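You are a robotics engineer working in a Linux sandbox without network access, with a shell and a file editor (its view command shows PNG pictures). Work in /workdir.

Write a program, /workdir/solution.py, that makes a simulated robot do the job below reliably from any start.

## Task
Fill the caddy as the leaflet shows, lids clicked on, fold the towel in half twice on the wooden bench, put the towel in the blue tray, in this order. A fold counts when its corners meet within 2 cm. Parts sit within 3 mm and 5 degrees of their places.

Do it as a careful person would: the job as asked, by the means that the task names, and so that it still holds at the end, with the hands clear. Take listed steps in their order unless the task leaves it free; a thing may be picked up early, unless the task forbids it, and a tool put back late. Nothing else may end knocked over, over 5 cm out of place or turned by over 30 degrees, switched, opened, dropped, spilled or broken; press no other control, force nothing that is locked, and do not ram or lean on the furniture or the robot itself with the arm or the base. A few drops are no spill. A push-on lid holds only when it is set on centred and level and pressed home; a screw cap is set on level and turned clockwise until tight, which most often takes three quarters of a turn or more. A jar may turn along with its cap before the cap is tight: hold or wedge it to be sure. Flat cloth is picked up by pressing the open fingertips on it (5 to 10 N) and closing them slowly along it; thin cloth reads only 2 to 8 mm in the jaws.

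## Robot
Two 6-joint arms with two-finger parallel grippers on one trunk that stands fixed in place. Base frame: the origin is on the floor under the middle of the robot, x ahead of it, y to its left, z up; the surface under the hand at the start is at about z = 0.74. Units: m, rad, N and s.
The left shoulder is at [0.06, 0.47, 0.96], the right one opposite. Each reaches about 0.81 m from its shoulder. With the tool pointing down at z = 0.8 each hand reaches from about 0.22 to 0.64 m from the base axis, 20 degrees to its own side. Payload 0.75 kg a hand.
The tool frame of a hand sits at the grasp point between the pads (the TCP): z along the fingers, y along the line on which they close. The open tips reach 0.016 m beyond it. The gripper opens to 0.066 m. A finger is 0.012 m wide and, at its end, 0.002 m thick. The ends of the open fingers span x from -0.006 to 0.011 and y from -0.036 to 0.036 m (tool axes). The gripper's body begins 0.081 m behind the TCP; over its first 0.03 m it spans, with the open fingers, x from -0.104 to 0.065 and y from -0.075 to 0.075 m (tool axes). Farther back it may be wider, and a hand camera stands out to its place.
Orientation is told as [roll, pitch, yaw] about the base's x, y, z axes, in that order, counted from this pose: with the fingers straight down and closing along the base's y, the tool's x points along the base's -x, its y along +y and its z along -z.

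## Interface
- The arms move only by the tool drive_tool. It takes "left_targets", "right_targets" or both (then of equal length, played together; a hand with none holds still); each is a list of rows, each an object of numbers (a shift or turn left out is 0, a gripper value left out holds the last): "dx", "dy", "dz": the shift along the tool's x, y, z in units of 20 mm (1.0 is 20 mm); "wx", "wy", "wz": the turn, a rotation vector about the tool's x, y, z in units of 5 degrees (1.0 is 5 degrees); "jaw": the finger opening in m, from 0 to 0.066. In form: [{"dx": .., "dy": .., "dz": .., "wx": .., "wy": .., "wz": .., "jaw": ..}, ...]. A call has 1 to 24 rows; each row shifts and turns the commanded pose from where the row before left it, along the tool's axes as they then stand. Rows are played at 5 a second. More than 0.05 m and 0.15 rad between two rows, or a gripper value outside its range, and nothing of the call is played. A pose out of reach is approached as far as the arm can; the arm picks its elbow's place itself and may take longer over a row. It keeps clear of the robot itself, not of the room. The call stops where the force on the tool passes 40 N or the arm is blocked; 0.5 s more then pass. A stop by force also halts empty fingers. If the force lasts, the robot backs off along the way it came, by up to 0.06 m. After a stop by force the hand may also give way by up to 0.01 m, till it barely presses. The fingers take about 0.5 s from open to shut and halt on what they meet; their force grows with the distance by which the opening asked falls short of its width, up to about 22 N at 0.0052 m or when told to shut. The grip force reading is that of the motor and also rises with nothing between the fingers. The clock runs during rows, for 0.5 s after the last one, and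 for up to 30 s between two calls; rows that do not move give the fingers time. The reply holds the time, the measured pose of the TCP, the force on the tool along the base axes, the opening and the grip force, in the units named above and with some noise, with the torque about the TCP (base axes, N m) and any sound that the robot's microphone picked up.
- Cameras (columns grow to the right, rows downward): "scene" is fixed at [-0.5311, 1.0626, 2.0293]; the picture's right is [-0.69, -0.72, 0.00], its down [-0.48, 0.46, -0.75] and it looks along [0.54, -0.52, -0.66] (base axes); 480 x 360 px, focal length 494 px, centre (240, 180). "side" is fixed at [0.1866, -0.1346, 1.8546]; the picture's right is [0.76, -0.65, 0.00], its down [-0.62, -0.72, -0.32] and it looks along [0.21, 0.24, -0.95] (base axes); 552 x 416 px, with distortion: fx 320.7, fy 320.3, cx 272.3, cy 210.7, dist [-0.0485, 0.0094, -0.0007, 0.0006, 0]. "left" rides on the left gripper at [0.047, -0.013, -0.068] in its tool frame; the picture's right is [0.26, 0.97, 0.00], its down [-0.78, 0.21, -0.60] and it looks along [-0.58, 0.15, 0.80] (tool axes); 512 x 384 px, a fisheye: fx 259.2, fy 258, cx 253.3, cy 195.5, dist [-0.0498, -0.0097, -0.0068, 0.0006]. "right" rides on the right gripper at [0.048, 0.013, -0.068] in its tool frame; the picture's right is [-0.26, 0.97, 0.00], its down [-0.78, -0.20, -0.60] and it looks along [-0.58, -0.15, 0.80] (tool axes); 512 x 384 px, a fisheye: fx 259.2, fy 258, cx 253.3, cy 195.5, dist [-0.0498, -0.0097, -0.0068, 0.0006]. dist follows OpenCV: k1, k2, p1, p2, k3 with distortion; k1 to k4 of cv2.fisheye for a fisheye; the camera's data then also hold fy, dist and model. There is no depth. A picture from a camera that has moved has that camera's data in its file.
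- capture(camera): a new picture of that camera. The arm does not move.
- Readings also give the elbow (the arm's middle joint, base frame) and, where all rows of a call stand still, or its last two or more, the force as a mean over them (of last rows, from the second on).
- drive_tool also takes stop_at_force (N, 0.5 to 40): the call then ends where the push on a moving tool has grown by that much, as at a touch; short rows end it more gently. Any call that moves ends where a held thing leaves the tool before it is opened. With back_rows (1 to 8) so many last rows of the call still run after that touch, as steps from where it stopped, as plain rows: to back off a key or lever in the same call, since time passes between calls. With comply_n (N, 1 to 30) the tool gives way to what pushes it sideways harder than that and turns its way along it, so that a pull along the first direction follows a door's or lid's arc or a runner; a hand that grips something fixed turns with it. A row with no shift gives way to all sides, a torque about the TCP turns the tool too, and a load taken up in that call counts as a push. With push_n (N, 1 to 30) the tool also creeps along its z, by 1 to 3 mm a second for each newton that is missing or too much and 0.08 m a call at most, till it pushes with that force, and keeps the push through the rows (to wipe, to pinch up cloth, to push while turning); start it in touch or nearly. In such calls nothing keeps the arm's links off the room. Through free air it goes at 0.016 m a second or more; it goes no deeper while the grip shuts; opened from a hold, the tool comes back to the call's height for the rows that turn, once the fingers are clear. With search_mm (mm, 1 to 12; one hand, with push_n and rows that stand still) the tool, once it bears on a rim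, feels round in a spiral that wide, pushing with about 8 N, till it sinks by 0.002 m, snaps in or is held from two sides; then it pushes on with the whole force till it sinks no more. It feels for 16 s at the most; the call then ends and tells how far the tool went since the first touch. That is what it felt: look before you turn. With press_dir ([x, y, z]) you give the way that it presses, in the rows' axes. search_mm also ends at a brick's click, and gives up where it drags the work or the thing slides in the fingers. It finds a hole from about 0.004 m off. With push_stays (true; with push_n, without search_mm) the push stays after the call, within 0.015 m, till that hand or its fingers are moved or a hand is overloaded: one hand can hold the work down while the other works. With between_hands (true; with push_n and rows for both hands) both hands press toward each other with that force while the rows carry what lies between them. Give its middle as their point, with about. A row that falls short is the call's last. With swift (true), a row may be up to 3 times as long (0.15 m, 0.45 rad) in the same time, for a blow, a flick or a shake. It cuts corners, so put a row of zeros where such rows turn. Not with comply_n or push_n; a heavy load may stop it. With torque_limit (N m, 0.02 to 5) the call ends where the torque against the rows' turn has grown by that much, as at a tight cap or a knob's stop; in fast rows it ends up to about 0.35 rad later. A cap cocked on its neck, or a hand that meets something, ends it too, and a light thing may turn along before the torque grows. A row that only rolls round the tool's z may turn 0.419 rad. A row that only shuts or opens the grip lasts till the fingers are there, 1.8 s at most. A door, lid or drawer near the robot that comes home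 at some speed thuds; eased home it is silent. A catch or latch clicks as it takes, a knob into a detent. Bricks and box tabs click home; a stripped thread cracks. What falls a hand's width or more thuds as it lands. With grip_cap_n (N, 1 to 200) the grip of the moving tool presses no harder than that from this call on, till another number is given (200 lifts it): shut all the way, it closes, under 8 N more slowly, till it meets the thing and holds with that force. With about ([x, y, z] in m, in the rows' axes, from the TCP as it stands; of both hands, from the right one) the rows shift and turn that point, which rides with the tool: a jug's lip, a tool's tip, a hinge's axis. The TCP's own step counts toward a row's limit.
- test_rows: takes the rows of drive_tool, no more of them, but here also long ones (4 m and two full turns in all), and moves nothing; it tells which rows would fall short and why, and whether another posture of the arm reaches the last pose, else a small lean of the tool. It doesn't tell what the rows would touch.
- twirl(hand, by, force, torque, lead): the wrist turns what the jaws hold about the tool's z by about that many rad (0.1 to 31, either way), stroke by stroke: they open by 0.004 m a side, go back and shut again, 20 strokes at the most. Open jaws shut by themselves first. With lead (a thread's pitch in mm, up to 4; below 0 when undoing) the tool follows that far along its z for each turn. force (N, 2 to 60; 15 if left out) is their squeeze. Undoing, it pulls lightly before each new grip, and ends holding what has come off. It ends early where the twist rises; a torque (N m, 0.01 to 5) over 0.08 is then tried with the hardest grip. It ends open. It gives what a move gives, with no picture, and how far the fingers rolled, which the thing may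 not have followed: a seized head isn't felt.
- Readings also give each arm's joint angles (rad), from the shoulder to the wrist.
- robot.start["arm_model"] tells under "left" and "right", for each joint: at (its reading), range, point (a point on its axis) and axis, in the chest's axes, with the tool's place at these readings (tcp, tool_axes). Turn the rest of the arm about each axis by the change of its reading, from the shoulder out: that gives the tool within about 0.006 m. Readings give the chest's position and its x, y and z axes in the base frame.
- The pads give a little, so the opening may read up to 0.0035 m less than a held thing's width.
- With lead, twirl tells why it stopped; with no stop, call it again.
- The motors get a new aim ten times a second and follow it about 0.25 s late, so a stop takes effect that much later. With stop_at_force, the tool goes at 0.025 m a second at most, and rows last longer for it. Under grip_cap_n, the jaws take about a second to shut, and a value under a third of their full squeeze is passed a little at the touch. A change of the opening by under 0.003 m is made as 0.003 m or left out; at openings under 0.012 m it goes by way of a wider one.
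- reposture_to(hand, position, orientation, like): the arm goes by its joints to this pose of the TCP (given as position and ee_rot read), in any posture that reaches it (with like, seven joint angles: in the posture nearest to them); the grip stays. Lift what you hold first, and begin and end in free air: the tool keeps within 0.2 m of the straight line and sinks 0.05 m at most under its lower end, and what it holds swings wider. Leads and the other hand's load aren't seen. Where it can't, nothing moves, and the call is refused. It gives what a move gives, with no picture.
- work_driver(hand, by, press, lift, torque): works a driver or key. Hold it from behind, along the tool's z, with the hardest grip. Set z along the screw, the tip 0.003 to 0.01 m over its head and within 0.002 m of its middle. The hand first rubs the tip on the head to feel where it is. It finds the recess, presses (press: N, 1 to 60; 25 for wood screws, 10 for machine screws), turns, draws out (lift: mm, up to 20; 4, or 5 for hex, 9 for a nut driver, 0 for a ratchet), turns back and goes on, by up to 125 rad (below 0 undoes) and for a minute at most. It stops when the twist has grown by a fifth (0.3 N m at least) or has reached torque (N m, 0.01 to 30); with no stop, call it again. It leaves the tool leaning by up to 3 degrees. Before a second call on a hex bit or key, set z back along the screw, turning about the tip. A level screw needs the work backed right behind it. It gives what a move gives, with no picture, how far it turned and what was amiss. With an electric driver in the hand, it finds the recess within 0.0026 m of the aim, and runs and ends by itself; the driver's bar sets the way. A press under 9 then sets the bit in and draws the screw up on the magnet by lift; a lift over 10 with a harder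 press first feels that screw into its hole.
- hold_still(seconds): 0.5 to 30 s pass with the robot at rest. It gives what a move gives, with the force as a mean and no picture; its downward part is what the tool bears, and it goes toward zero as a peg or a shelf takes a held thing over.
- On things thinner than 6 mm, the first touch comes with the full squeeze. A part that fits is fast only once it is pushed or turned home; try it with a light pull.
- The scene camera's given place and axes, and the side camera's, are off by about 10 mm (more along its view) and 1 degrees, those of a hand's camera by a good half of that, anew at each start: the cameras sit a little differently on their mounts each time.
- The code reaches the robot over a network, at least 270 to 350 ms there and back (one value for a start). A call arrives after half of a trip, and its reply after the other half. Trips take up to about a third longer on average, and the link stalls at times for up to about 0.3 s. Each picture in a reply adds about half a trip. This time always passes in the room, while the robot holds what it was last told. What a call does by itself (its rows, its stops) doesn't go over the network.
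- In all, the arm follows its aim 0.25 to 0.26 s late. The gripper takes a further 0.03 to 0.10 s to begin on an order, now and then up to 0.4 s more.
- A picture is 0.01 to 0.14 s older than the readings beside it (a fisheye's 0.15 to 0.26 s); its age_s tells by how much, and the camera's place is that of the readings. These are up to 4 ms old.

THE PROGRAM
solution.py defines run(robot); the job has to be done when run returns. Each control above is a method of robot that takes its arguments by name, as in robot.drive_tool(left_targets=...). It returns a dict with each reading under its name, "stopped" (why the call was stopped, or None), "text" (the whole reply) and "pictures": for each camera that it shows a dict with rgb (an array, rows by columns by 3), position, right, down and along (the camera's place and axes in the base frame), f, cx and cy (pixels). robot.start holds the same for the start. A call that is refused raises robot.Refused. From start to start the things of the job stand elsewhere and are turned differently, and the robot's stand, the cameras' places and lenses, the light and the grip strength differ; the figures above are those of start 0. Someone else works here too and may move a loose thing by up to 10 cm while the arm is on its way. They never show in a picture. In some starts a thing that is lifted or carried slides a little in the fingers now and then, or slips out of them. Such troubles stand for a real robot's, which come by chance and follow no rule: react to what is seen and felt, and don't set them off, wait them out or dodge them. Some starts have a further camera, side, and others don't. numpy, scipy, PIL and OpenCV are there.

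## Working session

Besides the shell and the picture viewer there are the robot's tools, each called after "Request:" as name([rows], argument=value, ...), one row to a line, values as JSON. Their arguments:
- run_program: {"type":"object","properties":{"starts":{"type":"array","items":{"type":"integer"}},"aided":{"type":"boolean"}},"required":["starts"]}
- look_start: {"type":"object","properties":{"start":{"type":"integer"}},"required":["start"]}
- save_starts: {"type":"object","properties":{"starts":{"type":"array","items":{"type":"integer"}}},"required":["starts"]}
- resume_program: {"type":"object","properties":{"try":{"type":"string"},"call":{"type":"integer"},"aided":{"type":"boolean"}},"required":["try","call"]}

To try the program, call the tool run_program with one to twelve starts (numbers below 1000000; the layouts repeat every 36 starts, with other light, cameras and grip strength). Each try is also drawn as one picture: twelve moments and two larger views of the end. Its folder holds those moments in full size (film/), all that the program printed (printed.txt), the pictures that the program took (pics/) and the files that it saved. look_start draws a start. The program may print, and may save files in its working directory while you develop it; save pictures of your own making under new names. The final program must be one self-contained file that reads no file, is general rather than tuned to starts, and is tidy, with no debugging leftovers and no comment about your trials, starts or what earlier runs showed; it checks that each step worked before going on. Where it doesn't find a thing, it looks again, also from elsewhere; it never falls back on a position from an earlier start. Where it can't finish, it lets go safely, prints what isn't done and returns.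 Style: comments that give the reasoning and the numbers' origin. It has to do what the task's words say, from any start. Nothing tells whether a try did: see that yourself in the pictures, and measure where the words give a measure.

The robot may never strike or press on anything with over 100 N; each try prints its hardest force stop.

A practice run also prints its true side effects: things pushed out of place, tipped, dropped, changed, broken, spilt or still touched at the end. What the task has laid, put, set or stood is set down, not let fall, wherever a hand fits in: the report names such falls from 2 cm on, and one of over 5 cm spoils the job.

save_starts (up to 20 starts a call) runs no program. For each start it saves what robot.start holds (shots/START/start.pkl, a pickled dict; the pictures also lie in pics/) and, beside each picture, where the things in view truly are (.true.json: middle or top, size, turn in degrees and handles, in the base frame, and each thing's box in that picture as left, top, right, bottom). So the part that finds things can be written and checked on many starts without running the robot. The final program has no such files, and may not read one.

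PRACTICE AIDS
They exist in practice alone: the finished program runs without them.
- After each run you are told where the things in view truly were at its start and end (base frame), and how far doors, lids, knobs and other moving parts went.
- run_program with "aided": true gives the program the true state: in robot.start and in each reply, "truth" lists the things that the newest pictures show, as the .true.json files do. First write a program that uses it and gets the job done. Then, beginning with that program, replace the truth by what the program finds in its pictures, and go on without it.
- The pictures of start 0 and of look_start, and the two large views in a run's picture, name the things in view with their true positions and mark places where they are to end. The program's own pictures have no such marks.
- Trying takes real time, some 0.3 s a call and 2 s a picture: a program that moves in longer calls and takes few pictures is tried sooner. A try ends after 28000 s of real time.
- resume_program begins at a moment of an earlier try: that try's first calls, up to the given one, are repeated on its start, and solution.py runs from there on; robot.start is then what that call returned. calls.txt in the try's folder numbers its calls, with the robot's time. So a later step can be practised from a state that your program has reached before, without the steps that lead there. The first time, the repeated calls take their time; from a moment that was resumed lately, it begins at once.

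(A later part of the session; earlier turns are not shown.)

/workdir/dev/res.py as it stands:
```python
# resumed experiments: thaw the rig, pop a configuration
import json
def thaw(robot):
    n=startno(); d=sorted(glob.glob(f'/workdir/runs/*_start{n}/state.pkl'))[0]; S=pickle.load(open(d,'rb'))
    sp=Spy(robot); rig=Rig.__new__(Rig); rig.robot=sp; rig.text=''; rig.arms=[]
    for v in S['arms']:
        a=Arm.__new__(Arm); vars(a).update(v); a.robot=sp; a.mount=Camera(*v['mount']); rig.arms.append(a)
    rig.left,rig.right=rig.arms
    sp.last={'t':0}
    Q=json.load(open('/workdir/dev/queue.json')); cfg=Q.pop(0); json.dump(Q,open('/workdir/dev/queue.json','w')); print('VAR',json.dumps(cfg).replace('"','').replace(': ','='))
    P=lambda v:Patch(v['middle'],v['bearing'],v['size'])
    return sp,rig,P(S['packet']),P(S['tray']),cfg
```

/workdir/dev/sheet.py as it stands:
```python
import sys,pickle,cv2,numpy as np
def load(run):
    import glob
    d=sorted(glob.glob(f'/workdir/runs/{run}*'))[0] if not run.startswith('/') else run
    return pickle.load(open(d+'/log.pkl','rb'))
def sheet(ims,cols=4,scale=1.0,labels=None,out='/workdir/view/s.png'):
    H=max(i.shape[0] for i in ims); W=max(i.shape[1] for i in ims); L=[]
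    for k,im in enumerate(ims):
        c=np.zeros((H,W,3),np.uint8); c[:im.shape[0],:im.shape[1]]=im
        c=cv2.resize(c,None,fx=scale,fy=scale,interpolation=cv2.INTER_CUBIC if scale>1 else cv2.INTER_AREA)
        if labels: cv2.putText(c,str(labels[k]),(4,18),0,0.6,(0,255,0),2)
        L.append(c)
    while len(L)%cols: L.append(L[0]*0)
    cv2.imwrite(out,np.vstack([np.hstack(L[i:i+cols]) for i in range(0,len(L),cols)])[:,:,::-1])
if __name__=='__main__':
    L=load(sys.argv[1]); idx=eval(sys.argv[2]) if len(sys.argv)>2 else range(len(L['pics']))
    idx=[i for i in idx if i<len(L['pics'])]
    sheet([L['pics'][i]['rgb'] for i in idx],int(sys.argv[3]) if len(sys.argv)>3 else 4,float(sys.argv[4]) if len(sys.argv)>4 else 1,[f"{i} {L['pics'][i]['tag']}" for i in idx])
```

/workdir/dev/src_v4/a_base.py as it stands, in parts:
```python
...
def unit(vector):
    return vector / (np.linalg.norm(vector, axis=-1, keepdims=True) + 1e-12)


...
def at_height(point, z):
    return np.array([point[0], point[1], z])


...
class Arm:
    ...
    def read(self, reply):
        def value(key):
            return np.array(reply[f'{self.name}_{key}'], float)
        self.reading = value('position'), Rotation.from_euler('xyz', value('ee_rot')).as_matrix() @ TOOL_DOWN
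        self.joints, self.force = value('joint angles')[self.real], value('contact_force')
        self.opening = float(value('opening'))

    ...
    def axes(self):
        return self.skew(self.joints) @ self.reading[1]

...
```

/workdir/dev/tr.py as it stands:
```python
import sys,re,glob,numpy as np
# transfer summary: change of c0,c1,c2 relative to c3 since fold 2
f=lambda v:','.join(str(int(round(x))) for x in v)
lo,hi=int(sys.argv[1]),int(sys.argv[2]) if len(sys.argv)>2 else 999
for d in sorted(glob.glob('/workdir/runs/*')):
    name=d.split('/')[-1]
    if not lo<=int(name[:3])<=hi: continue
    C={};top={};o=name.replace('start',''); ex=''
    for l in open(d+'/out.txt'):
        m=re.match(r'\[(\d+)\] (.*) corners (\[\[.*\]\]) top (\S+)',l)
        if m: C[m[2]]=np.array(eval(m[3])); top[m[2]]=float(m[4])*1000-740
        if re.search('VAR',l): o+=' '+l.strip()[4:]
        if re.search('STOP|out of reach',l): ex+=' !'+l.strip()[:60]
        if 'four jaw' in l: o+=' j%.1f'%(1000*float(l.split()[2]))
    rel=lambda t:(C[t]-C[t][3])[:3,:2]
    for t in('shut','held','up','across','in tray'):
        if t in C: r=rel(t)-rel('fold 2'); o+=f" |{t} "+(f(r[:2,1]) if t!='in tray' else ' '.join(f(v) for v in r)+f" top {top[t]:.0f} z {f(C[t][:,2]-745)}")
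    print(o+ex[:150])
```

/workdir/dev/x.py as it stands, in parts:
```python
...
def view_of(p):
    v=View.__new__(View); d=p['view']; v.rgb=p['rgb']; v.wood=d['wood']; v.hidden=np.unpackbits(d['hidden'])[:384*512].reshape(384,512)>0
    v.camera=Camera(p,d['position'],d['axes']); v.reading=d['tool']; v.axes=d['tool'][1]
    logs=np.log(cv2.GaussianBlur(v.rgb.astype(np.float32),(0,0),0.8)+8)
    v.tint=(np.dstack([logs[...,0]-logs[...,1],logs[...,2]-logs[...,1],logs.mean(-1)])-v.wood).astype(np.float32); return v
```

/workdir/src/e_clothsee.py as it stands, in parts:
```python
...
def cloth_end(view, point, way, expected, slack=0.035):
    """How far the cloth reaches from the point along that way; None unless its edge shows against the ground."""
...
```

```bash
cd /workdir/dev; ls -lt | head -70; sed -n '/^def put_in_tray/,$p' src_v3/g_towel.py; python tr.py 44 66 | cut -c1-150
```

```text
total 4636
-rw-r--r-- 1 agent agent     671 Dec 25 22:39 tr2.py
-rw-r--r-- 1 agent agent     345 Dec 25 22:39 rel.py
-rw-r--r-- 1 agent agent      49 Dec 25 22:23 var.py
-rw-r--r-- 1 agent agent 3851330 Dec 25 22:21 tint.pkl
-rw-r--r-- 1 agent agent    1257 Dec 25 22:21 tint.py
drwxr-xr-x 2 agent agent    4096 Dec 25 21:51 src_v4
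-rw-r--r-- 1 agent agent     567 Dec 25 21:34 e3.py
-rw-r--r-- 1 agent agent     796 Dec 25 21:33 addviews.py
-rw-r--r-- 1 agent agent    3730 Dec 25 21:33 x.py
-rw-r--r-- 1 agent agent     735 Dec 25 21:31 sw.py
-rw-r--r-- 1 agent agent     563 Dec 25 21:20 sol_tw.py
-rw-r--r-- 1 agent agent     556 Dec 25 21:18 sc.py
-rw-r--r-- 1 agent agent    1588 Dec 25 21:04 pk.py
drwxr-xr-x 2 agent agent    4096 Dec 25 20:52 src_v3
-rw-r--r-- 1 agent agent   10621 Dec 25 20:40 sol_peel.py
-rw-r--r-- 1 agent agent      52 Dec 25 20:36 queue.json
-rw-r--r-- 1 agent agent    1022 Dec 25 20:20 tr.py
-rw-r--r-- 1 agent agent    3154 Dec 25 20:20 sol_tr.py
-rw-r--r-- 1 agent agent     741 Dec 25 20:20 res.py
-rw-r--r-- 1 agent agent    1495 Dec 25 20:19 replay.py
-rw-r--r-- 1 agent agent    3689 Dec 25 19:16 sol_flip.py
-rw-r--r-- 1 agent agent     556 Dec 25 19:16 hv.py
-rw-r--r-- 1 agent agent    2796 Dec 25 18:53 sol_pin.py
-rw-r--r-- 1 agent agent     760 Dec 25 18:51 rl.py
-rw-r--r-- 1 agent agent    3495 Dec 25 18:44 sol_rel.py
-rw-r--r-- 1 agent agent    1031 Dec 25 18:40 ep.py
-rw-r--r-- 1 agent agent    2540 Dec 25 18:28 sol_one.py
-rw-r--r-- 1 agent agent     642 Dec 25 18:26 dl.py
-rw-r--r-- 1 agent agent    4100 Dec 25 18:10 sol_mid.py
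-rw-r--r-- 1 agent agent    3408 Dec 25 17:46 sol_stat.py
-rw-r--r-- 1 agent agent    1010 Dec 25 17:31 sol_probe2.py
drwxr-xr-x 2 agent agent    4096 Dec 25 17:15 src_v2
-rw-r--r-- 1 agent agent    1038 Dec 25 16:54 sol_towel.py
-rw-r--r-- 1 agent agent    1643 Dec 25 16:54 e2.py
-rw-r--r-- 1 agent agent    1053 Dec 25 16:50 q25.py
-rw-r--r-- 1 agent agent     820 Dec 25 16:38 e1.py
-rw-r--r-- 1 agent agent     772 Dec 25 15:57 q24.py
-rw-r--r-- 1 agent agent    1083 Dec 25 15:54 tv.py
-rw-r--r-- 1 agent agent     454 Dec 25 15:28 q23.py
-rw-r--r-- 1 agent agent    1377 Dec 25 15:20 q12.py
-rwxr-xr-x 1 agent agent     497 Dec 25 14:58 ps.sh
-rw-r--r-- 1 agent agent    1655 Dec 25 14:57 q10.py
-rw-r--r-- 1 agent agent     125 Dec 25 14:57 sol_all.py
-rw-r--r-- 1 agent agent     358 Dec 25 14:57 build.py
-rw-r--r-- 1 agent agent    1039 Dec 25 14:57 rp.py
-rw-r--r-- 1 agent agent     472 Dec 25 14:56 ed.py
-rw-r--r-- 1 agent agent    1399 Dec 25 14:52 q22.py
drwxr-xr-x 2 agent agent    4096 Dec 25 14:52 src_v1
-rw-r--r-- 1 agent agent    1012 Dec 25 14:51 q21.py
-rw-r--r-- 1 agent agent     552 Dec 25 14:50 q20.py
-rw-r--r-- 1 agent agent     863 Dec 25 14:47 sol_probe.py
-rw-r--r-- 1 agent agent     958 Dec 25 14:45 cs.py
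-rw-r--r-- 1 agent agent     181 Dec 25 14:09 sol_parts.py
-rw-r--r-- 1 agent agent     910 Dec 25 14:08 q18.py
-rw-r--r-- 1 agent agent    1208 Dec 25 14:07 q17.py
-rw-r--r-- 1 agent agent     767 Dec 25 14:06 q16.py
-rw-r--r-- 1 agent agent   19275 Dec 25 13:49 h_caddy_old.py
-rw-r--r-- 1 agent agent    1578 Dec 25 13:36 q15.py
-rw-r--r-- 1 agent agent     752 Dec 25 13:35 q14.py
-rw-r--r-- 1 agent agent     490 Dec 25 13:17 q13.py
-rw-r--r-- 1 agent agent    1197 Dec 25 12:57 q11.py
-rw-r--r-- 1 agent agent    1689 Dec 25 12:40 o0
-rw-r--r-- 1 agent agent    1329 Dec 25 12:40 o1
-rw-r--r-- 1 agent agent    1440 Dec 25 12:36 q9.py
-rw-r--r-- 1 agent agent    1325 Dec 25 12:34 q8.py
-rw-r--r-- 1 agent agent     944 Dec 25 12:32 q7.py
-rw-r--r-- 1 agent agent  274802 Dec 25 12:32 paints.pkl
-rw-r--r-- 1 agent agent    1893 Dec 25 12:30 q6.py
-rw-r--r-- 1 agent agent    1989 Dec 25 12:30 pp.py
def put_in_tray(rig, packet, tray):
    """Draws the towel over the tray's rim by its last fold. Hanging free, its layers would fan out."""
    right, gap = rig.right, 0.006
    for _ in range(TRIES):
        rig.robot.tag='packet'  #D
        packet, views = find_near(rig, 'folded towel', [right], cloth_evidence, packet, 0.07, 12 * DEG)
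        ahead, across = packet.ways
        length = either(cloth_end(views[right], packet.middle, across, PACKET[1] / 2), PACKET[1] / 2)
        rig.move(right, holding(right, at_height(tray.middle + [-0.06, 0.06, 0], 0.95), TOOL_DOWN), rest=2)
        rig.robot.tag='tray'  #D
        tray, _ = find_near(rig, 'tray', [right], tray_evidence, tray, 0.11, 12 * DEG)
        edge = pinch_edge(rig, right, packet.middle - across * PACKET[1] / 2, -across, PACKET_PINCH, PACKET_TILT * DEG, gap)
        if edge is not None:
            break
        rig.move(right, holding(right, at_height(packet.middle - ahead * 0.04, 0.93), TOOL_DOWN), jaw=OPEN, rest=2)
    else:
        raise Trouble('the folded towel cannot be picked up')
    held = edge + across * (PACKET_PINCH - gap)
    trailing = (packet.middle - held) @ across + length
    print('four jaw',right.opening,'trail',trailing); snap(rig,'held',right)  #D
    line = tray.middle + tray.ways[0] * np.clip((held - tray.middle) @ tray.ways[0], -0.03, 0.03)

    def tips(point, z, bearing=tray.bearing):
        return holding(right, at_height(point, z), tool_axes(bearing))

    # The open end has to drop in clear of the left wall, which is 0.103 m from the middle.
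    end = 0.103 - 0.014 - trailing
    rig.move(right, tips(held - across * 0.015, 0.79, packet.bearing), tips(held - across * 0.06, 0.84, packet.bearing),
             tips(line + tray.ways[1] * 0.02, 0.84), tips(line + tray.ways[1] * end, TRAY_FLOOR + 0.033), step=0.012)
    snap(rig,'across',right)  #D
    rig.move(right, tips(line + tray.ways[1] * max(end + 0.005, -0.08), TRAY_FLOOR + 0.016), step=0.008)
    release_cloth(rig, [right])
    rig.move(right, (at_height(tray.middle - AHEAD * 0.09, 0.93), TOOL_DOWN), jaw=OPEN, rest=2)
    snap(rig,'in tray',right)  #D
044_76 ![62] STOPPED stopped in row 10 (left hand): the held thing l
044_77
044_78 ![96] STOPPED stopped in row 7 (right hand): the held thing l ![97] STOPPED stopped in row 3 (right hand): the held thing l
044_79 ![104] right hand out of reach, approached as far as the arm  ![105] right hand out of reach, approached as far as the arm  ![106] right hand o
044_80
044_81
044_82 ![51] STOPPED stopped in row 10 (left hand): the held thing l
044_83 ![30] left hand out of reach, approached as far as the arm ca ![51] STOPPED stopped in row 10 (left hand): the held thing l ![141] STOPPED stop
045_84 0.046 {'left': 0.018, 'right': 0.09} 0 |held -407,-276
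045_85 0.046 {'left': 0.018, 'right': 0.09} 1 |held -399,-399
045_86 0.046 {'left': 0.018, 'right': 0.104} 0 |held -451,-351
045_87 0.046 {'left': 0.018, 'right': 0.104} 1 |held -313,-326
045_88 0.046 {'left': 0.018, 'right': 0.09} 0 |held -409,-360
045_89 0.046 {'left': 0.018, 'right': 0.09} 1 |held -326,-289
045_90 0.046 {'left': 0.018, 'right': 0.104} 0 |held -409,-345
045_91 0.046 {'left': 0.018, 'right': 0.104} 1 |held -292,-312
046_92 0.044 0.08 0.225 j2.9 |held 2,3 |up -36,-38 |across 5,11 |in tray -1,4 6,11 -3,-1 top 57 z 8,1,6,4
046_93 0.044 0.062 0.225 j4.1 |held 1,2 |up -13,-17 |across 0,23 |in tray -2,1 -8,23 -3,1 top 48 z 1,1,4,4
046_94 0.044 0.08 0.225 j2.5 |held -5,-3 |up -25,6 |across 99,40 |in tray -53,127 29,70 6,35 top 56 z -1,1,1,33
046_95 0.044 0.062 0.225 |held -301,-304 |up -82,8
046_96 0.044 0.08 0.225 j4.1 |held 2,1 |up -24,-19 |across 8,21 |in tray -4,8 -9,21 -1,-1 top 53 z 2,2,7,4
046_97 0.044 0.062 0.225 j3.6 |held 5,3 |up 3,-5 |across 17,32 |in tray 8,16 14,31 16,5 top 49 z 3,1,6,8
047_100 0.065 |held -196,-373 |up -48,-292
047_101 0.085 |held -434,-453 |up -281,-301
047_98 0.065 |held -433,-439 |up -316,-321
047_99 0.085 |held -216,-415 |up -156,-341Traceback (most recent call last):
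  File "/workdir/dev/tr.py", line 17, in <module>
    if t in C: r=rel(t)-rel('fold 2'); o+=f" |{t} "+(f(r[:2,1]) if t!='in tray' else ' '.join(f(v) for v in r)+f" top {top[t]:.0f} z {f(C[t][:,2]-745)}")
                        ~~~^^^^^^^^^^
  File "/workdir/dev/tr.py", line 15, in <lambda>
    rel=lambda t:(C[t]-C[t][3])[:3,:2]
                  ~^^^
KeyError: 'fold 2'
```

```bash
cd /workdir/dev; cat sol_tr.py; cat queue.json; sed -i "s/if t in C: r=rel/if t in C and 'fold 2' in C: r=rel/" tr.py; python tr.py 55 66 | cut -c1-170; for r in 055 056 057 058 059 060; do head -3 ../runs/${r}_*/calls.txt | head -5 >/dev/null; done; cat ../runs/056*/out.txt | cut -c1-200 | head -60
```

```text
exec(open('/workdir/dev/x.py').read()); exec(open('/workdir/dev/res.py').read())
def scoop(rig,arm,point,outward,width,tilt,gap,depth,push=6.0):
    ahead=np.cross(outward,UP); ahead*=np.sign(ahead[0])
    rig.move(arm,holding(arm,at_height(point,BENCH_Z+0.08),tool_axes(angle_of(ahead))),jaw=OPEN,rest=2)
    rig.robot.tag='hover'; end=cloth_end(rig.look(arm),at_height(point,BENCH_Z+0.014),outward,0.0); print('edge',end)
    if end is None: return None
    point=at_height(point+outward*end,BENCH_Z)
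    axes=turn(np.cross(UP,outward)*tilt)@tool_axes(angle_of(ahead))
    axes=arm.leaned(at_height(point-outward*depth,BENCH_Z+TIP),axes,ahead)
    inward=axes[:,1]*np.sign(-axes[:,1]@outward)
    def pose(out,h,jaw): return tips_at(point+outward*out+UP*h+inward*jaw/2,axes)
    for h,step in((0.04,0.02),(0.02,0.01),(0.016,0.01)): rig.move(arm,pose(gap,h,width),step=step,jaw=width)
    rig.play({arm:arm.path(pose(gap,0,width),step=0.005,rest=0)+[(*pose(gap,0,width),width,push/2)]*2},free=False)
    h=arm.position[2]-arm.goal[0][2]; show(rig,arm,'touch')
    rig.play({arm:[(*pose(gap,h,width),width,push)]},free=False); rig.robot.tag='touch'; rig.look(arm)
    jaws=[*np.arange(width-0.0035,0,-0.0035),0,0,0]
    def row(jaw,f): return (*pose(gap-(gap+depth)*(1-jaw/width),h,jaw),jaw,f)
    for _ in range(3):
        if rig.play({arm:[row(j,push) for j in jaws]},free=False): break
        jaws=[j for j in jaws if j<arm.opening]+[0]
    show(rig,arm,'shut'); snap(rig,'shut',arm)
    rig.play({arm:[row(0,push/2)]+arm.path((row(0,0)[0]+UP*0.02,None),step=0.007)})
    return point-outward*depth,axes
def transfer(rig,packet,tray,c):
    right=rig.right; snap(rig,'fold 2')
    rig.robot.tag='packet'
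    packet,views=find_near(rig,'folded towel',[right],cloth_evidence,packet,0.07,12*DEG); ahead,across=packet.ways
    length=either(cloth_end(views[right],packet.middle,across,PACKET[1]/2),PACKET[1]/2)
    held,axes=scoop(rig,right,packet.middle-across*PACKET[1]/2+ahead*c.get('fwd',0)/1000,-across,c['w']/1000,c['tilt']*DEG,c['gap']/1000,c['d']/1000)
    trailing=(packet.middle-held)@across+length
    print('four jaw',right.opening,'trail',trailing); snap(rig,'held',right)
    line=tray.middle+tray.ways[0]*np.clip((held-tray.middle)@tray.ways[0],-0.03,0.03)
    def tips(point,z,tilt,bearing=tray.bearing): return holding(right,at_height(point,z),tool_axes(bearing,tilt*DEG,bearing+90*DEG))
    end=0.103-0.010-trailing; t=c['tilt']; H=0.74+c.get('h',100)/1000
    rig.move(right,tips(held-across*0.015,0.79,t,packet.bearing),tips(held-across*0.06,H,t,packet.bearing),step=0.012); snap(rig,'up',right)
    rig.move(right,tips(line+tray.ways[1]*0.02,H,t),tips(line+tray.ways[1]*end,TRAY_FLOOR+0.04,t),step=0.012)
    snap(rig,'across',right)
    rig.move(right,tips(line+tray.ways[1]*max(end+0.01,-0.082),TRAY_FLOOR+0.022,10),step=0.008)
    release_cloth(rig,[right])
    rig.move(right,(at_height(tray.middle-AHEAD*0.09,0.93),TOOL_DOWN),jaw=OPEN,rest=2)
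    snap(rig,'in tray',right)
def run(robot):
    sp,rig,packet,tray,c=thaw(robot)
    try: transfer(rig,packet,tray,c)
    except Trouble as e: print('STOP',e)
    finally: sp.save()
[{"w": 50, "tilt": 30, "gap": 10, "d": 30, "h": 70}]055_137 {w=50, tilt=30, gap=10, d=30} j5.4 |shut 0,1 |held -1,0 |up -6,-1 |across -16,-7 |in tray 0,-16 -5,-7 1,-1 top 49 z 2,1,2,1
056_137 {w=50, tilt=40, gap=10, d=28} j3.7 |shut -1,0 |held 0,0 |up -3,-2 |across -15,-8 |in tray -2,-15 -6,-8 1,-1 top 57 z 2,1,2,1
057_137 {w=40, tilt=30, gap=10, d=22} j4.3 |shut -3,0 |held -3,0 |up -5,-2 |across -13,-6 |in tray -1,-13 -5,-6 1,0 top 59 z 2,1,2,1
058_137 {w=60, tilt=30, gap=10, d=40} j10.9 |shut 0,0 |held 0,0 |up -6,-5 |across -21,-18 |in tray -3,-21 -4,-18 1,-3 top 54 z 2,1,2,1
059_138 36 40 10 12 j0.0 |in tray 0,0 0,0 0,0 top 31 z 0,0,-3,-4 ![56] STOPPED stopped in row 6 (right hand): the force on the ![57] STOPPED stopped in row 1 (right hand)
059_139 36 30 10 17 j0.0 |in tray 0,0 0,-1 0,-1 top 33 z 0,0,-3,-4
059_140 36 40 10 12 j4.3 |in tray -3,9 -2,3 -2,1 top 47 z 6,6,3,1
059_141 36 30 10 17 j3.1 |in tray 0,-1 -1,1 -1,0 top 49 z 11,9,2,1
059_142 36 40 10 12 j2.2 |in tray 3,-2 1,2 -1,0 top 48 z 5,4,3,1
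059_143 36 30 10 17 j4.3 |in tray 0,-1 -1,-1 -1,0 top 51 z 7,6,3,1
060_144
060_145
061_144 j3.1 |across -10,-8 |in tray 4,-11 3,-9 0,-2 top 53 z 4,2,2,1
061_145 j3.5 |across -6,4 |in tray -1,-6 7,4 -4,-2 top 55 z 4,4,11,1
062_146 j3.2 |across -4,-3 |in tray -3,-3 -2,-3 -2,0 top 56 z 7,6,2,1
062_147 j1.6 |across 2,4 |in tray 0,2 0,4 -2,2 top 45 z 6,5,3,1
062_148 j2.5 |across -13,-9 |in tray -3,-13 -4,-9 -2,-5 top 58 z 7,6,10,1
062_149 j3.0 |across -1,2 |in tray 3,-1 -1,2 -1,0 top 52 z 7,5,2,1
062_150 j1.9 |across -11,-3 |in tray -1,-11 -5,-2 -3,-5 top 54 z 12,13,13,1
062_151 ![95] STOPPED stopped in row 10 (right hand): the force on th ![112] STOPPED stopped in row 6 (right hand): the force on th ![113] STOPPED stopped in
062_152 j2.5 |across -3,0 |in tray -2,-2 0,0 -2,-1 top 46 z 6,4,2,1
062_153 j2.5 |across -8,-1 |in tray 1,-10 4,-3 0,-7 top 57 z 4,4,3,1
063_154 1 !STOP the folded towel cannot be picked up
063_155 2 !STOP the folded towel cannot be picked up
063_156 0 j3.2 |across -12,-2 |in tray 4,-12 0,-2 0,0 top 45 z 4,4,3,1
063_157 1 j2.5 |across 7,5 |in tray 2,3 10,2 -1,-4 top 47 z 4,5,8,1
063_158 2 j3.1 |across -8,0 |in tray -1,-8 -1,0 -3,0 top 60 z 6,4,2,1
063_159 0 j5.0 |across 7,7 |in tray -2,7 0,7 -2,2 top 60 z 5,6,2,1
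063_160 1 j2.9 |across 7,8 |in tray 0,6 4,8 -2,0 top 46 z 3,5,2,1
063_161 2 j3.0 |across 2,4 |in tray -2,2 -2,4 -1,-1 top 48 z 7,6,2,1
063_162 0 j3.0 |across 0,0 |in tray 1,-1 6,0 -2,0 top 56 z 15,7,2,1
064_163 1 j4.6 |across -15,-10 |in tray 3,-6 2,-1 -4,-6 top 48 z 13,4,18,1
064_164 2 j2.8 |across 3,4 |in tray 6,2 2,3 -1,1 top 53 z 7,6,2,1
064_165 0 j3.2 |across -16,-9 |in tray 1,-16 -2,-9 -3,-8 top 52 z 10,9,15,1
064_166 1 j4.6 |across 1,5 |in tray 0,0 -2,4 -1,-1 top 58 z 4,1,3,1
064_167 2 j4.8 |across -26,-14 |in tray 11,-26 5,-14 -3,-5 top 56 z 6,5,13,1
064_168 0 j4.0 |across -10,-1 |in tray 2,-9 -2,-1 -2,-1 top 48 z 7,7,3,1
064_169 1 j5.4 |across -14,-10 |in tray 4,-15 1,-11 -1,-7 top 48 z 9,7,15,5
064_170 2 j3.2 |across -12,-8 |in tray 4,-12 2,-8 -2,-2 top 59 z 7,5,3,1
064_171 0 j4.7 |across 1,1 |in tray 6,4 3,5 -2,0 top 40 z 7,5,3,1
064_172 1 j2.3 |across 1,3 |in tray -1,0 -2,3 -2,0 top 49 z 8,7,3,1
064_173 2 j2.0 |across 1,2 |in tray 0,2 1,3 -1,1 top 51 z 6,5,2,1
064_174 0 j4.0 |across 8,9 |in tray -3,8 -2,10 -1,1 top 53 z 7,6,2,1
065_175
065_176 j1.6 |across -38,-9 |in tray 39,-40 -3,-10 -1,-5 top 51 z 1,27,15,4
065_177 j2.2 |across 0,1 |in tray 0,1 0,2 -1,0 top 49 z 8,6,2,1
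065_178
065_179
065_180 j3.4 |across 0,2 |in tray 0,-2 0,1 -2,0 top 41 z 7,6,2,1
065_181 j1.7 |across -11,-6 |in tray 0,-11 -5,-6 -2,-7 top 52 z 20,22,21,11
065_182
065_183
065_184 j2.3 |across -16,-10 |in tray 0,-15 -2,-9 -1,-4 top 57 z 10,9,11,1
065_185 j3.1 |across -2,-2 |in tray 0,-2 -1,-2 -1,0 top 48 z 5,4,3,1 ![28] STOPPED stopped in row 4 (left hand): the held thing le ![53] STOPPED stopped in row 5 (left ha
065_186 j3.2 |across -3,-5 |in tray 5,-1 -1,-3 -2,1 top 44 z 12,12,2,1
066_187 1 j4.2 |across 1,2 |in tray 4,1 0,2 -3,1 top 51 z 7,6,2,1
066_188 2 ![26] right hand out of reach, approached as far as the arm c !STOP an arm was stopped while it carried the towel
066_189 0 j3.0 |across -6,10 |in tray 10,-7 6,9 0,-6 top 52 z 2,1,24,18
066_190 1 j2.1 |across -20,-4 |in tray 18,-19 -2,-4 0,-6 top 51 z 4,17,12,3 ![71] STOPPED stopped in row 5 (right hand): the held thing l
066_191 2 ![26] right hand out of reach, approached as far as the arm c !STOP an arm was stopped while it carried the towel
066_192 0 j3.5 |across -2,1 |in tray 0,-2 1,1 -1,-1 top 49 z 7,7,3,1
066_193 1 j3.7 |across -7,-6 |in tray -3,-6 -3,-4 -2,0 top 55 z 7,5,3,1
066_194 2 ![26] right hand out of reach, approached as far as the arm c !STOP an arm was stopped while it carried the towel
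066_195 0 j2.6 |across 0,0 |in tray -1,1 0,1 -2,2 top 50 z 10,9,2,1
066_196 1 j2.7 |across -12,-7 |in tray 3,-13 0,-8 -3,-8 top 51 z 8,8,17,5
066_197 2 ![26] right hand out of reach, approached as far as the arm c !STOP an arm was stopped while it carried the towel
066_198 0 j3.1 |across -20,-2 |in tray 27,-20 1,-1 -1,-1 top 45 z 1,5,2,1
VAR {w=50, tilt=40, gap=10, d=28}
[1] fold 2 corners [[513, 6, 741], [515, -2, 741], [488, 30, 742], [490, 23, 741]] top 0.772 open 0.29 d01 8 d23 7 d03 28 d12 41 
edge 0.011500000000000038
[8] t=115.7 touch r p=[ 0.4488 -0.207   0.7777] e=[1.8 2.9 9.4] eR=[ 1.3 -0.1 -0.2] F=[-10.2  -2.6  18.6] jaw=0.0479
[11] t=122.1 shut r p=[ 0.4401 -0.196   0.7552] e=[-4.5 -4.8 -6.4] eR=[-0.3  0.7 -0.1] F=[-5.3 -4.   5.3] jaw=0.0037
[12] shut corners [[512, 10, 741], [515, 3, 741], [488, 35, 742], [489, 28, 741]] top 0.767 open 0.28 d01 7 d23 7 d03 29 d12 41 
four jaw 0.0037 trail 0.20800000000000007
[15] held corners [[512, 13, 741], [514, 5, 741], [487, 37, 742], [489, 30, 741]] top 0.779 open 0.28 d01 8 d23 7 d03 28 d12 41 
[18] up corners [[536, -89, 741], [538, -96, 741], [512, -62, 742], [514, -69, 741]] top 0.853 open 0.24 d01 7 d23 7 d03 29 d12 42 
[21] across corners [[545, -309, 747], [543, -310, 746], [523, -270, 747], [524, -277, 746]] top 0.804 open 0.27 d01 2 d23 7 d03 38 d12 44 
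[27] in tray corners [[545, -308, 747], [543, -309, 746], [523, -270, 747], [524, -276, 746]] top 0.797 open 0.25 d01 2 d23 6 d03 38 d12 43 head: cannot open '../runs/060_*/calls.txt' for reading: No such file or directory
```

```bash
cd /workdir/dev; cat > sc2.py <<'E'
exec(open('/workdir/dev/x.py').read())
from sheet import load,sheet
R=[]
for d in sorted(glob.glob('/workdir/runs/06[4-9]*')+glob.glob('/workdir/runs/07*')):
    if int(d.split('/')[-1][:3])<int(sys.argv[1]): continue
    L=load(d.split('/')[-1]); P=L['pics']
    def C(call):
        t=[t for t in L['log'][call-1]['reply'].get('truth') or [] if t['name']=='towel']
        return np.array(t[0]['own_corners'])*1000 if t else None
    ks=[i for i,p in enumerate(P) if p['tag']=='touch']
    for n,k in enumerate(ks):
        p=P[k]; v=view_of(p); pos,axes=p['view']['tool']; w=p['reading']['right_opening']
        lower=pos+axes@[0.0036,-w/2,TIP]; across=unit(axes[:,1]*[1,1,0]); ahead=np.cross(across,UP)
        g=cloth_end(v,at_height(lower,lower[2]+0.008),-across,-0.012,0.022)
        q=P[k+1]; jaw=q['reading']['right_opening']; pos2,axes2=q['view']['tool']; end=(pos2+axes2@[0.0036,0,TIP]-lower)
        c0=C(p['call']); last=n==len(ks)-1 and any(x['tag']=='across' for x in P)
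        c1=C([x['call'] for x in P if x['tag']=='across'][0]-2) if last else None
        rel=lambda c:(c-c[3])[:3,:2]
        s=(rel(c1)-rel(c0)) if last else None
        far=(c0[2:].mean(0)-lower*1000)
        R.append((d[-3:],n,g,jaw,s,p['rgb'],q['rgb']))
        print(d[-3:],n,'w%.0f'%(w*1000),'gap',g and round(-g*1000),'travel %.0f'%(end@across*1000),'z %.1f %.1f'%(lower[2]*1000-740,end[2]*1000),'jaw %.1f'%(jaw*1000),'len %.0f hem %.0f'%(far@across,far@ahead),'c1-c0',(c0[1]-c0[0])[:2],'shift',s[0] if last else 'MISS',s[1] if last else '')
pickle.dump(R,open('sc2.pkl','wb'))
E
python sc2.py 64
```

```text
163 0 w35 gap 6 travel 26 z 9.7 3.2 jaw 7.0 len 238 hem 74 c1-c0 [ 5. -9.] shift [  4. -11.] [ 4. -6.]
164 0 w36 gap 11 travel 31 z -2.5 6.6 jaw 3.4 len 235 hem 69 c1-c0 [2. 3.] shift [0. 4.] [-1.  4.]
165 0 w36 gap 7 travel 25 z 5.7 1.4 jaw 6.0 len 235 hem 78 c1-c0 [ 1. -4.] shift [  3. -15.] [ 1. -8.]
166 0 w36 gap 12 travel 28 z -1.6 2.3 jaw 4.6 len 222 hem 76 c1-c0 [  5. -10.] shift [0. 2.] [0. 1.]
167 0 w36 gap 10 travel 26 z 1.7 5.3 jaw 7.0 len 230 hem 73 c1-c0 [  4. -16.] shift [  9. -21.] [  5. -10.]
168 0 w36 gap 8 travel 26 z 4.1 3.7 jaw 4.4 len 228 hem 76 c1-c0 [1. 1.] shift [ 4. -9.] [ 0. -1.]
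169 0 w36 gap 8 travel 25 z 1.7 2.2 jaw 6.3 len 231 hem 73 c1-c0 [ 6. -3.] shift [  3. -11.] [ 1. -9.]
170 0 w36 gap None travel 27 z 0.1 2.1 jaw 5.1 len 232 hem 78 c1-c0 [ 4. -1.] shift [ 4. -9.] [ 2. -6.]
171 0 w36 gap None travel 27 z 2.2 3.6 jaw 5.1 len 235 hem 71 c1-c0 [ 2. -1.] shift [0. 4.] [-1.  4.]
172 0 w36 gap 9 travel 27 z 4.4 5.8 jaw 3.5 len 231 hem 79 c1-c0 [ 3. -3.] shift [0. 1.] [0. 1.]
173 0 w36 gap 11 travel 26 z -1.7 2.7 jaw 2.7 len 228 hem 78 c1-c0 [2. 0.] shift [0. 2.] [0. 1.]
174 0 w36 gap 12 travel 28 z 0.2 1.8 jaw 4.2 len 231 hem 77 c1-c0 [-1. -6.] shift [0. 5.] [1. 3.]
175 0 w36 gap None travel 27 z -0.1 0.7 jaw 0.0 len 235 hem 76 c1-c0 [ 4. -4.] shift MISS 
175 1 w36 gap None travel 30 z -0.5 0.9 jaw 0.0 len 235 hem 73 c1-c0 [ 4. -4.] shift MISS 
175 2 w36 gap None travel 35 z -0.4 0.7 jaw 0.0 len 234 hem 75 c1-c0 [ 4. -3.] shift MISS 
175 3 w35 gap 14 travel 41 z -0.1 0.5 jaw 0.0 len 239 hem 75 c1-c0 [ 3. -2.] shift MISS 
176 0 w36 gap None travel 27 z -0.6 1.2 jaw 0.8 len 237 hem 71 c1-c0 [-12.   3.] shift MISS 
176 1 w36 gap 10 travel 31 z -0.8 0.9 jaw 0.0 len 236 hem 71 c1-c0 [-14.   7.] shift MISS 
176 2 w36 gap 13 travel 35 z -0.8 0.9 jaw 0.0 len 236 hem 75 c1-c0 [-14.   7.] shift MISS 
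176 3 w36 gap 12 travel 41 z -1.0 0.5 jaw 1.6 len 234 hem 75 c1-c0 [-14.   7.] shift [ 36. -35.] [-1. -2.]
177 0 w36 gap 10 travel 28 z 3.1 5.6 jaw 3.2 len 231 hem 76 c1-c0 [ 3. -1.] shift [0. 1.] [0. 1.]
178 0 w36 gap 12 travel 26 z 3.9 0.7 jaw 0.0 len 234 hem 77 c1-c0 [  4. -13.] shift MISS 
178 1 w36 gap 12 travel 31 z 3.9 0.6 jaw 0.0 len 239 hem 72 c1-c0 [  4. -12.] shift MISS 
178 2 w36 gap 11 travel 34 z 4.1 0.7 jaw 0.0 len 238 hem 77 c1-c0 [  4. -11.] shift MISS 
178 3 w35 gap 12 travel 42 z 4.1 0.5 jaw 0.0 len 238 hem 78 c1-c0 [  4. -11.] shift MISS 
179 0 w36 gap None travel 27 z 2.4 0.5 jaw 0.0 len 237 hem 77 c1-c0 [-7.  5.] shift MISS 
179 1 w36 gap 11 travel 30 z 2.4 0.5 jaw 0.0 len 238 hem 76 c1-c0 [-7.  5.] shift MISS 
179 2 w36 gap None travel 37 z 2.3 0.7 jaw 0.0 len 235 hem 83 c1-c0 [-7.  5.] shift MISS 
179 3 w36 gap 10 travel 42 z 2.2 1.5 jaw 0.0 len 236 hem 78 c1-c0 [-7.  5.] shift MISS 
180 0 w36 gap 10 travel 27 z 2.6 5.3 jaw 4.0 len 225 hem 78 c1-c0 [ 4. -2.] shift [-2.  2.] [-1.  1.]
181 0 w36 gap 11 travel 29 z 3.5 4.0 jaw 2.3 len 235 hem 78 c1-c0 [ 1. -3.] shift [-2. -8.] [-4.  0.]
182 0 w36 gap 13 travel 28 z 1.9 0.9 jaw 0.0 len 237 hem 82 c1-c0 [ 3. -4.] shift MISS 
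182 1 w36 gap 11 travel 31 z 1.7 0.9 jaw 0.0 len 240 hem 81 c1-c0 [ 3. -3.] shift MISS 
182 2 w35 gap 11 travel 35 z 1.3 1.0 jaw 0.0 len 239 hem 85 c1-c0 [ 3. -2.] shift MISS 
182 3 w36 gap 11 travel 41 z 1.8 0.8 jaw 0.0 len 234 hem 82 c1-c0 [ 3. -3.] shift MISS 
184 0 w36 gap None travel 27 z -0.2 3.0 jaw 4.1 len 230 hem 75 c1-c0 [ 2. -3.] shift [  1. -13.] [-1. -6.]
185 0 w36 gap None travel 28 z -2.1 3.2 jaw 4.8 len 224 hem 76 c1-c0 [-6.  2.] shift [-1. -2.] [-2. -2.]
186 0 w36 gap 12 travel 28 z 5.7 3.5 jaw 4.7 len 233 hem 71 c1-c0 [1. 5.] shift [0. 3.] [-2.  2.]
187 0 w36 gap 11 travel 29 z 0.7 4.0 jaw 4.9 len 229 hem 74 c1-c0 [1. 1.] shift [2. 1.] [-1.  1.]
189 0 w36 gap None travel 27 z 0.1 4.7 jaw 4.0 len 234 hem 71 c1-c0 [  3. -21.] shift [  8. -12.] [5. 3.]
190 0 w36 gap None travel 25 z 1.0 1.8 jaw 0.0 len 229 hem 81 c1-c0 [1. 0.] shift MISS 
190 1 w39 gap None travel 32 z 0.9 3.4 jaw 5.0 len 233 hem 74 c1-c0 [-5.  9.] shift [ 12. -10.] [-1.  1.]
192 0 w36 gap 9 travel 28 z 2.1 2.3 jaw 4.6 len 224 hem 71 c1-c0 [ 4. -9.] shift [0. 1.] [1. 2.]
193 0 w36 gap 8 travel 27 z -0.2 2.5 jaw 6.7 len 232 hem 78 c1-c0 [0. 1.] shift [ 0. -5.] [-1. -3.]
195 0 w36 gap None travel 29 z -3.9 5.8 jaw 3.3 len 231 hem 79 c1-c0 [-1.  4.] shift [-1.  0.] [-1. -1.]
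196 0 w36 gap 9 travel 25 z 2.2 2.6 jaw 5.1 len 235 hem 73 c1-c0 [4. 0.] shift [  4. -12.] [ 1. -6.]
198 0 w36 gap None travel 28 z 1.4 3.7 jaw 3.4 len 226 hem 78 c1-c0 [-9. -7.] shift [ 22. -19.] [ 0. -1.]
```

```bash
cd /workdir; ls; ls src dev; wc -l src/*.py; cat dev/var.py; cat dev/sol_tw.py
```

```text
__pycache__
dev
pics
runs
shots
solution.py
src
start0
tab.py
view
dev:
__pycache__
addviews.py
aid.py
build.py
c1.py
c2.py
cache
cal_0.pkl
cal_108.pkl
cal_36.pkl
cal_72.pkl
cam.py
cams005.pkl
cams_start.pkl
cl.py
cs.py
dl.py
e1.py
e2.py
e3.py
ed.py
ep.py
f1.py
f2.py
fake.py
fit0.py
g1.py
g2.py
g3.py
g4.py
h1.py
h2.py
h_caddy_old.py
hv.py
k1.py
k2.py
k3.pkl
k3.py
k4.py
kin.py
lay.py
lib0.py
m1.py
o.sh
o0
o1
p1.py
paints.pkl
pk.py
plot.py
pp.py
ps.sh
q1.py
q10.py
q11.py
q12.py
q13.py
q14.py
q15.py
q16.py
q17.py
q18.py
q2.py
q20.py
q21.py
q22.py
q23.py
q24.py
q25.py
q3.py
q4.py
q5.py
q6.py
q7.py
q8.py
q9.py
queue.json
rel.py
replay.py
res.py
rl.py
rp.py
sc.py
sc2.pkl
sc2.py
sheet.py
sol_all.py
sol_flip.py
sol_mid.py
sol_one.py
sol_parts.py
sol_peel.py
sol_pin.py
sol_probe.py
sol_probe2.py
sol_rel.py
sol_stat.py
sol_towel.py
sol_tr.py
sol_tw.py
src_v1
src_v2
src_v3
src_v4
sw.py
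t1.py
t2.py
t3.py
t4.py
t5.py
tint.pkl
tint.py
tr.py
tr2.py
tv.py
v1.py
v2.py
v3.py
var.py
w1.py
w2.py
w3.py
w4.py
x.py

src:
a_base.py
b_calib.py
c_shapes.py
d_find.py
e_clothsee.py
f_cloth.py
g_towel.py
h_caddy.py
i_run.py
   515 src/a_base.py
   107 src/b_calib.py
   261 src/c_shapes.py
    70 src/d_find.py
   128 src/e_clothsee.py
    68 src/f_cloth.py
   285 src/g_towel.py
   511 src/h_caddy.py
    37 src/i_run.py
  1982 total
V=startno()%3; RLEAN=(0,0.5,1)[V]
print('VAR',V)
exec(open('/workdir/dev/x.py').read())
def run(robot):
    sp=Spy(robot)
    try:
        exec(open('/workdir/dev/var.py').read(),globals())
        rig=Rig(sp); t=sp.thing('topping caddy')
        caddy=Caddy(at_height(t[0]['centre'],.74),about_z((t[0]['yaw']+90)*DEG))
        try:
            ends,tray=first_fold(rig,caddy)
            packet,true=second_fold(rig,draw_aside(rig,ends,tray))
            put_in_tray(rig,packet,tray); print('DONE',true,sp.last['t'])
        except Trouble as e: print('STOP',e); log_towel(rig,'trouble')
    finally: sp.save()
```

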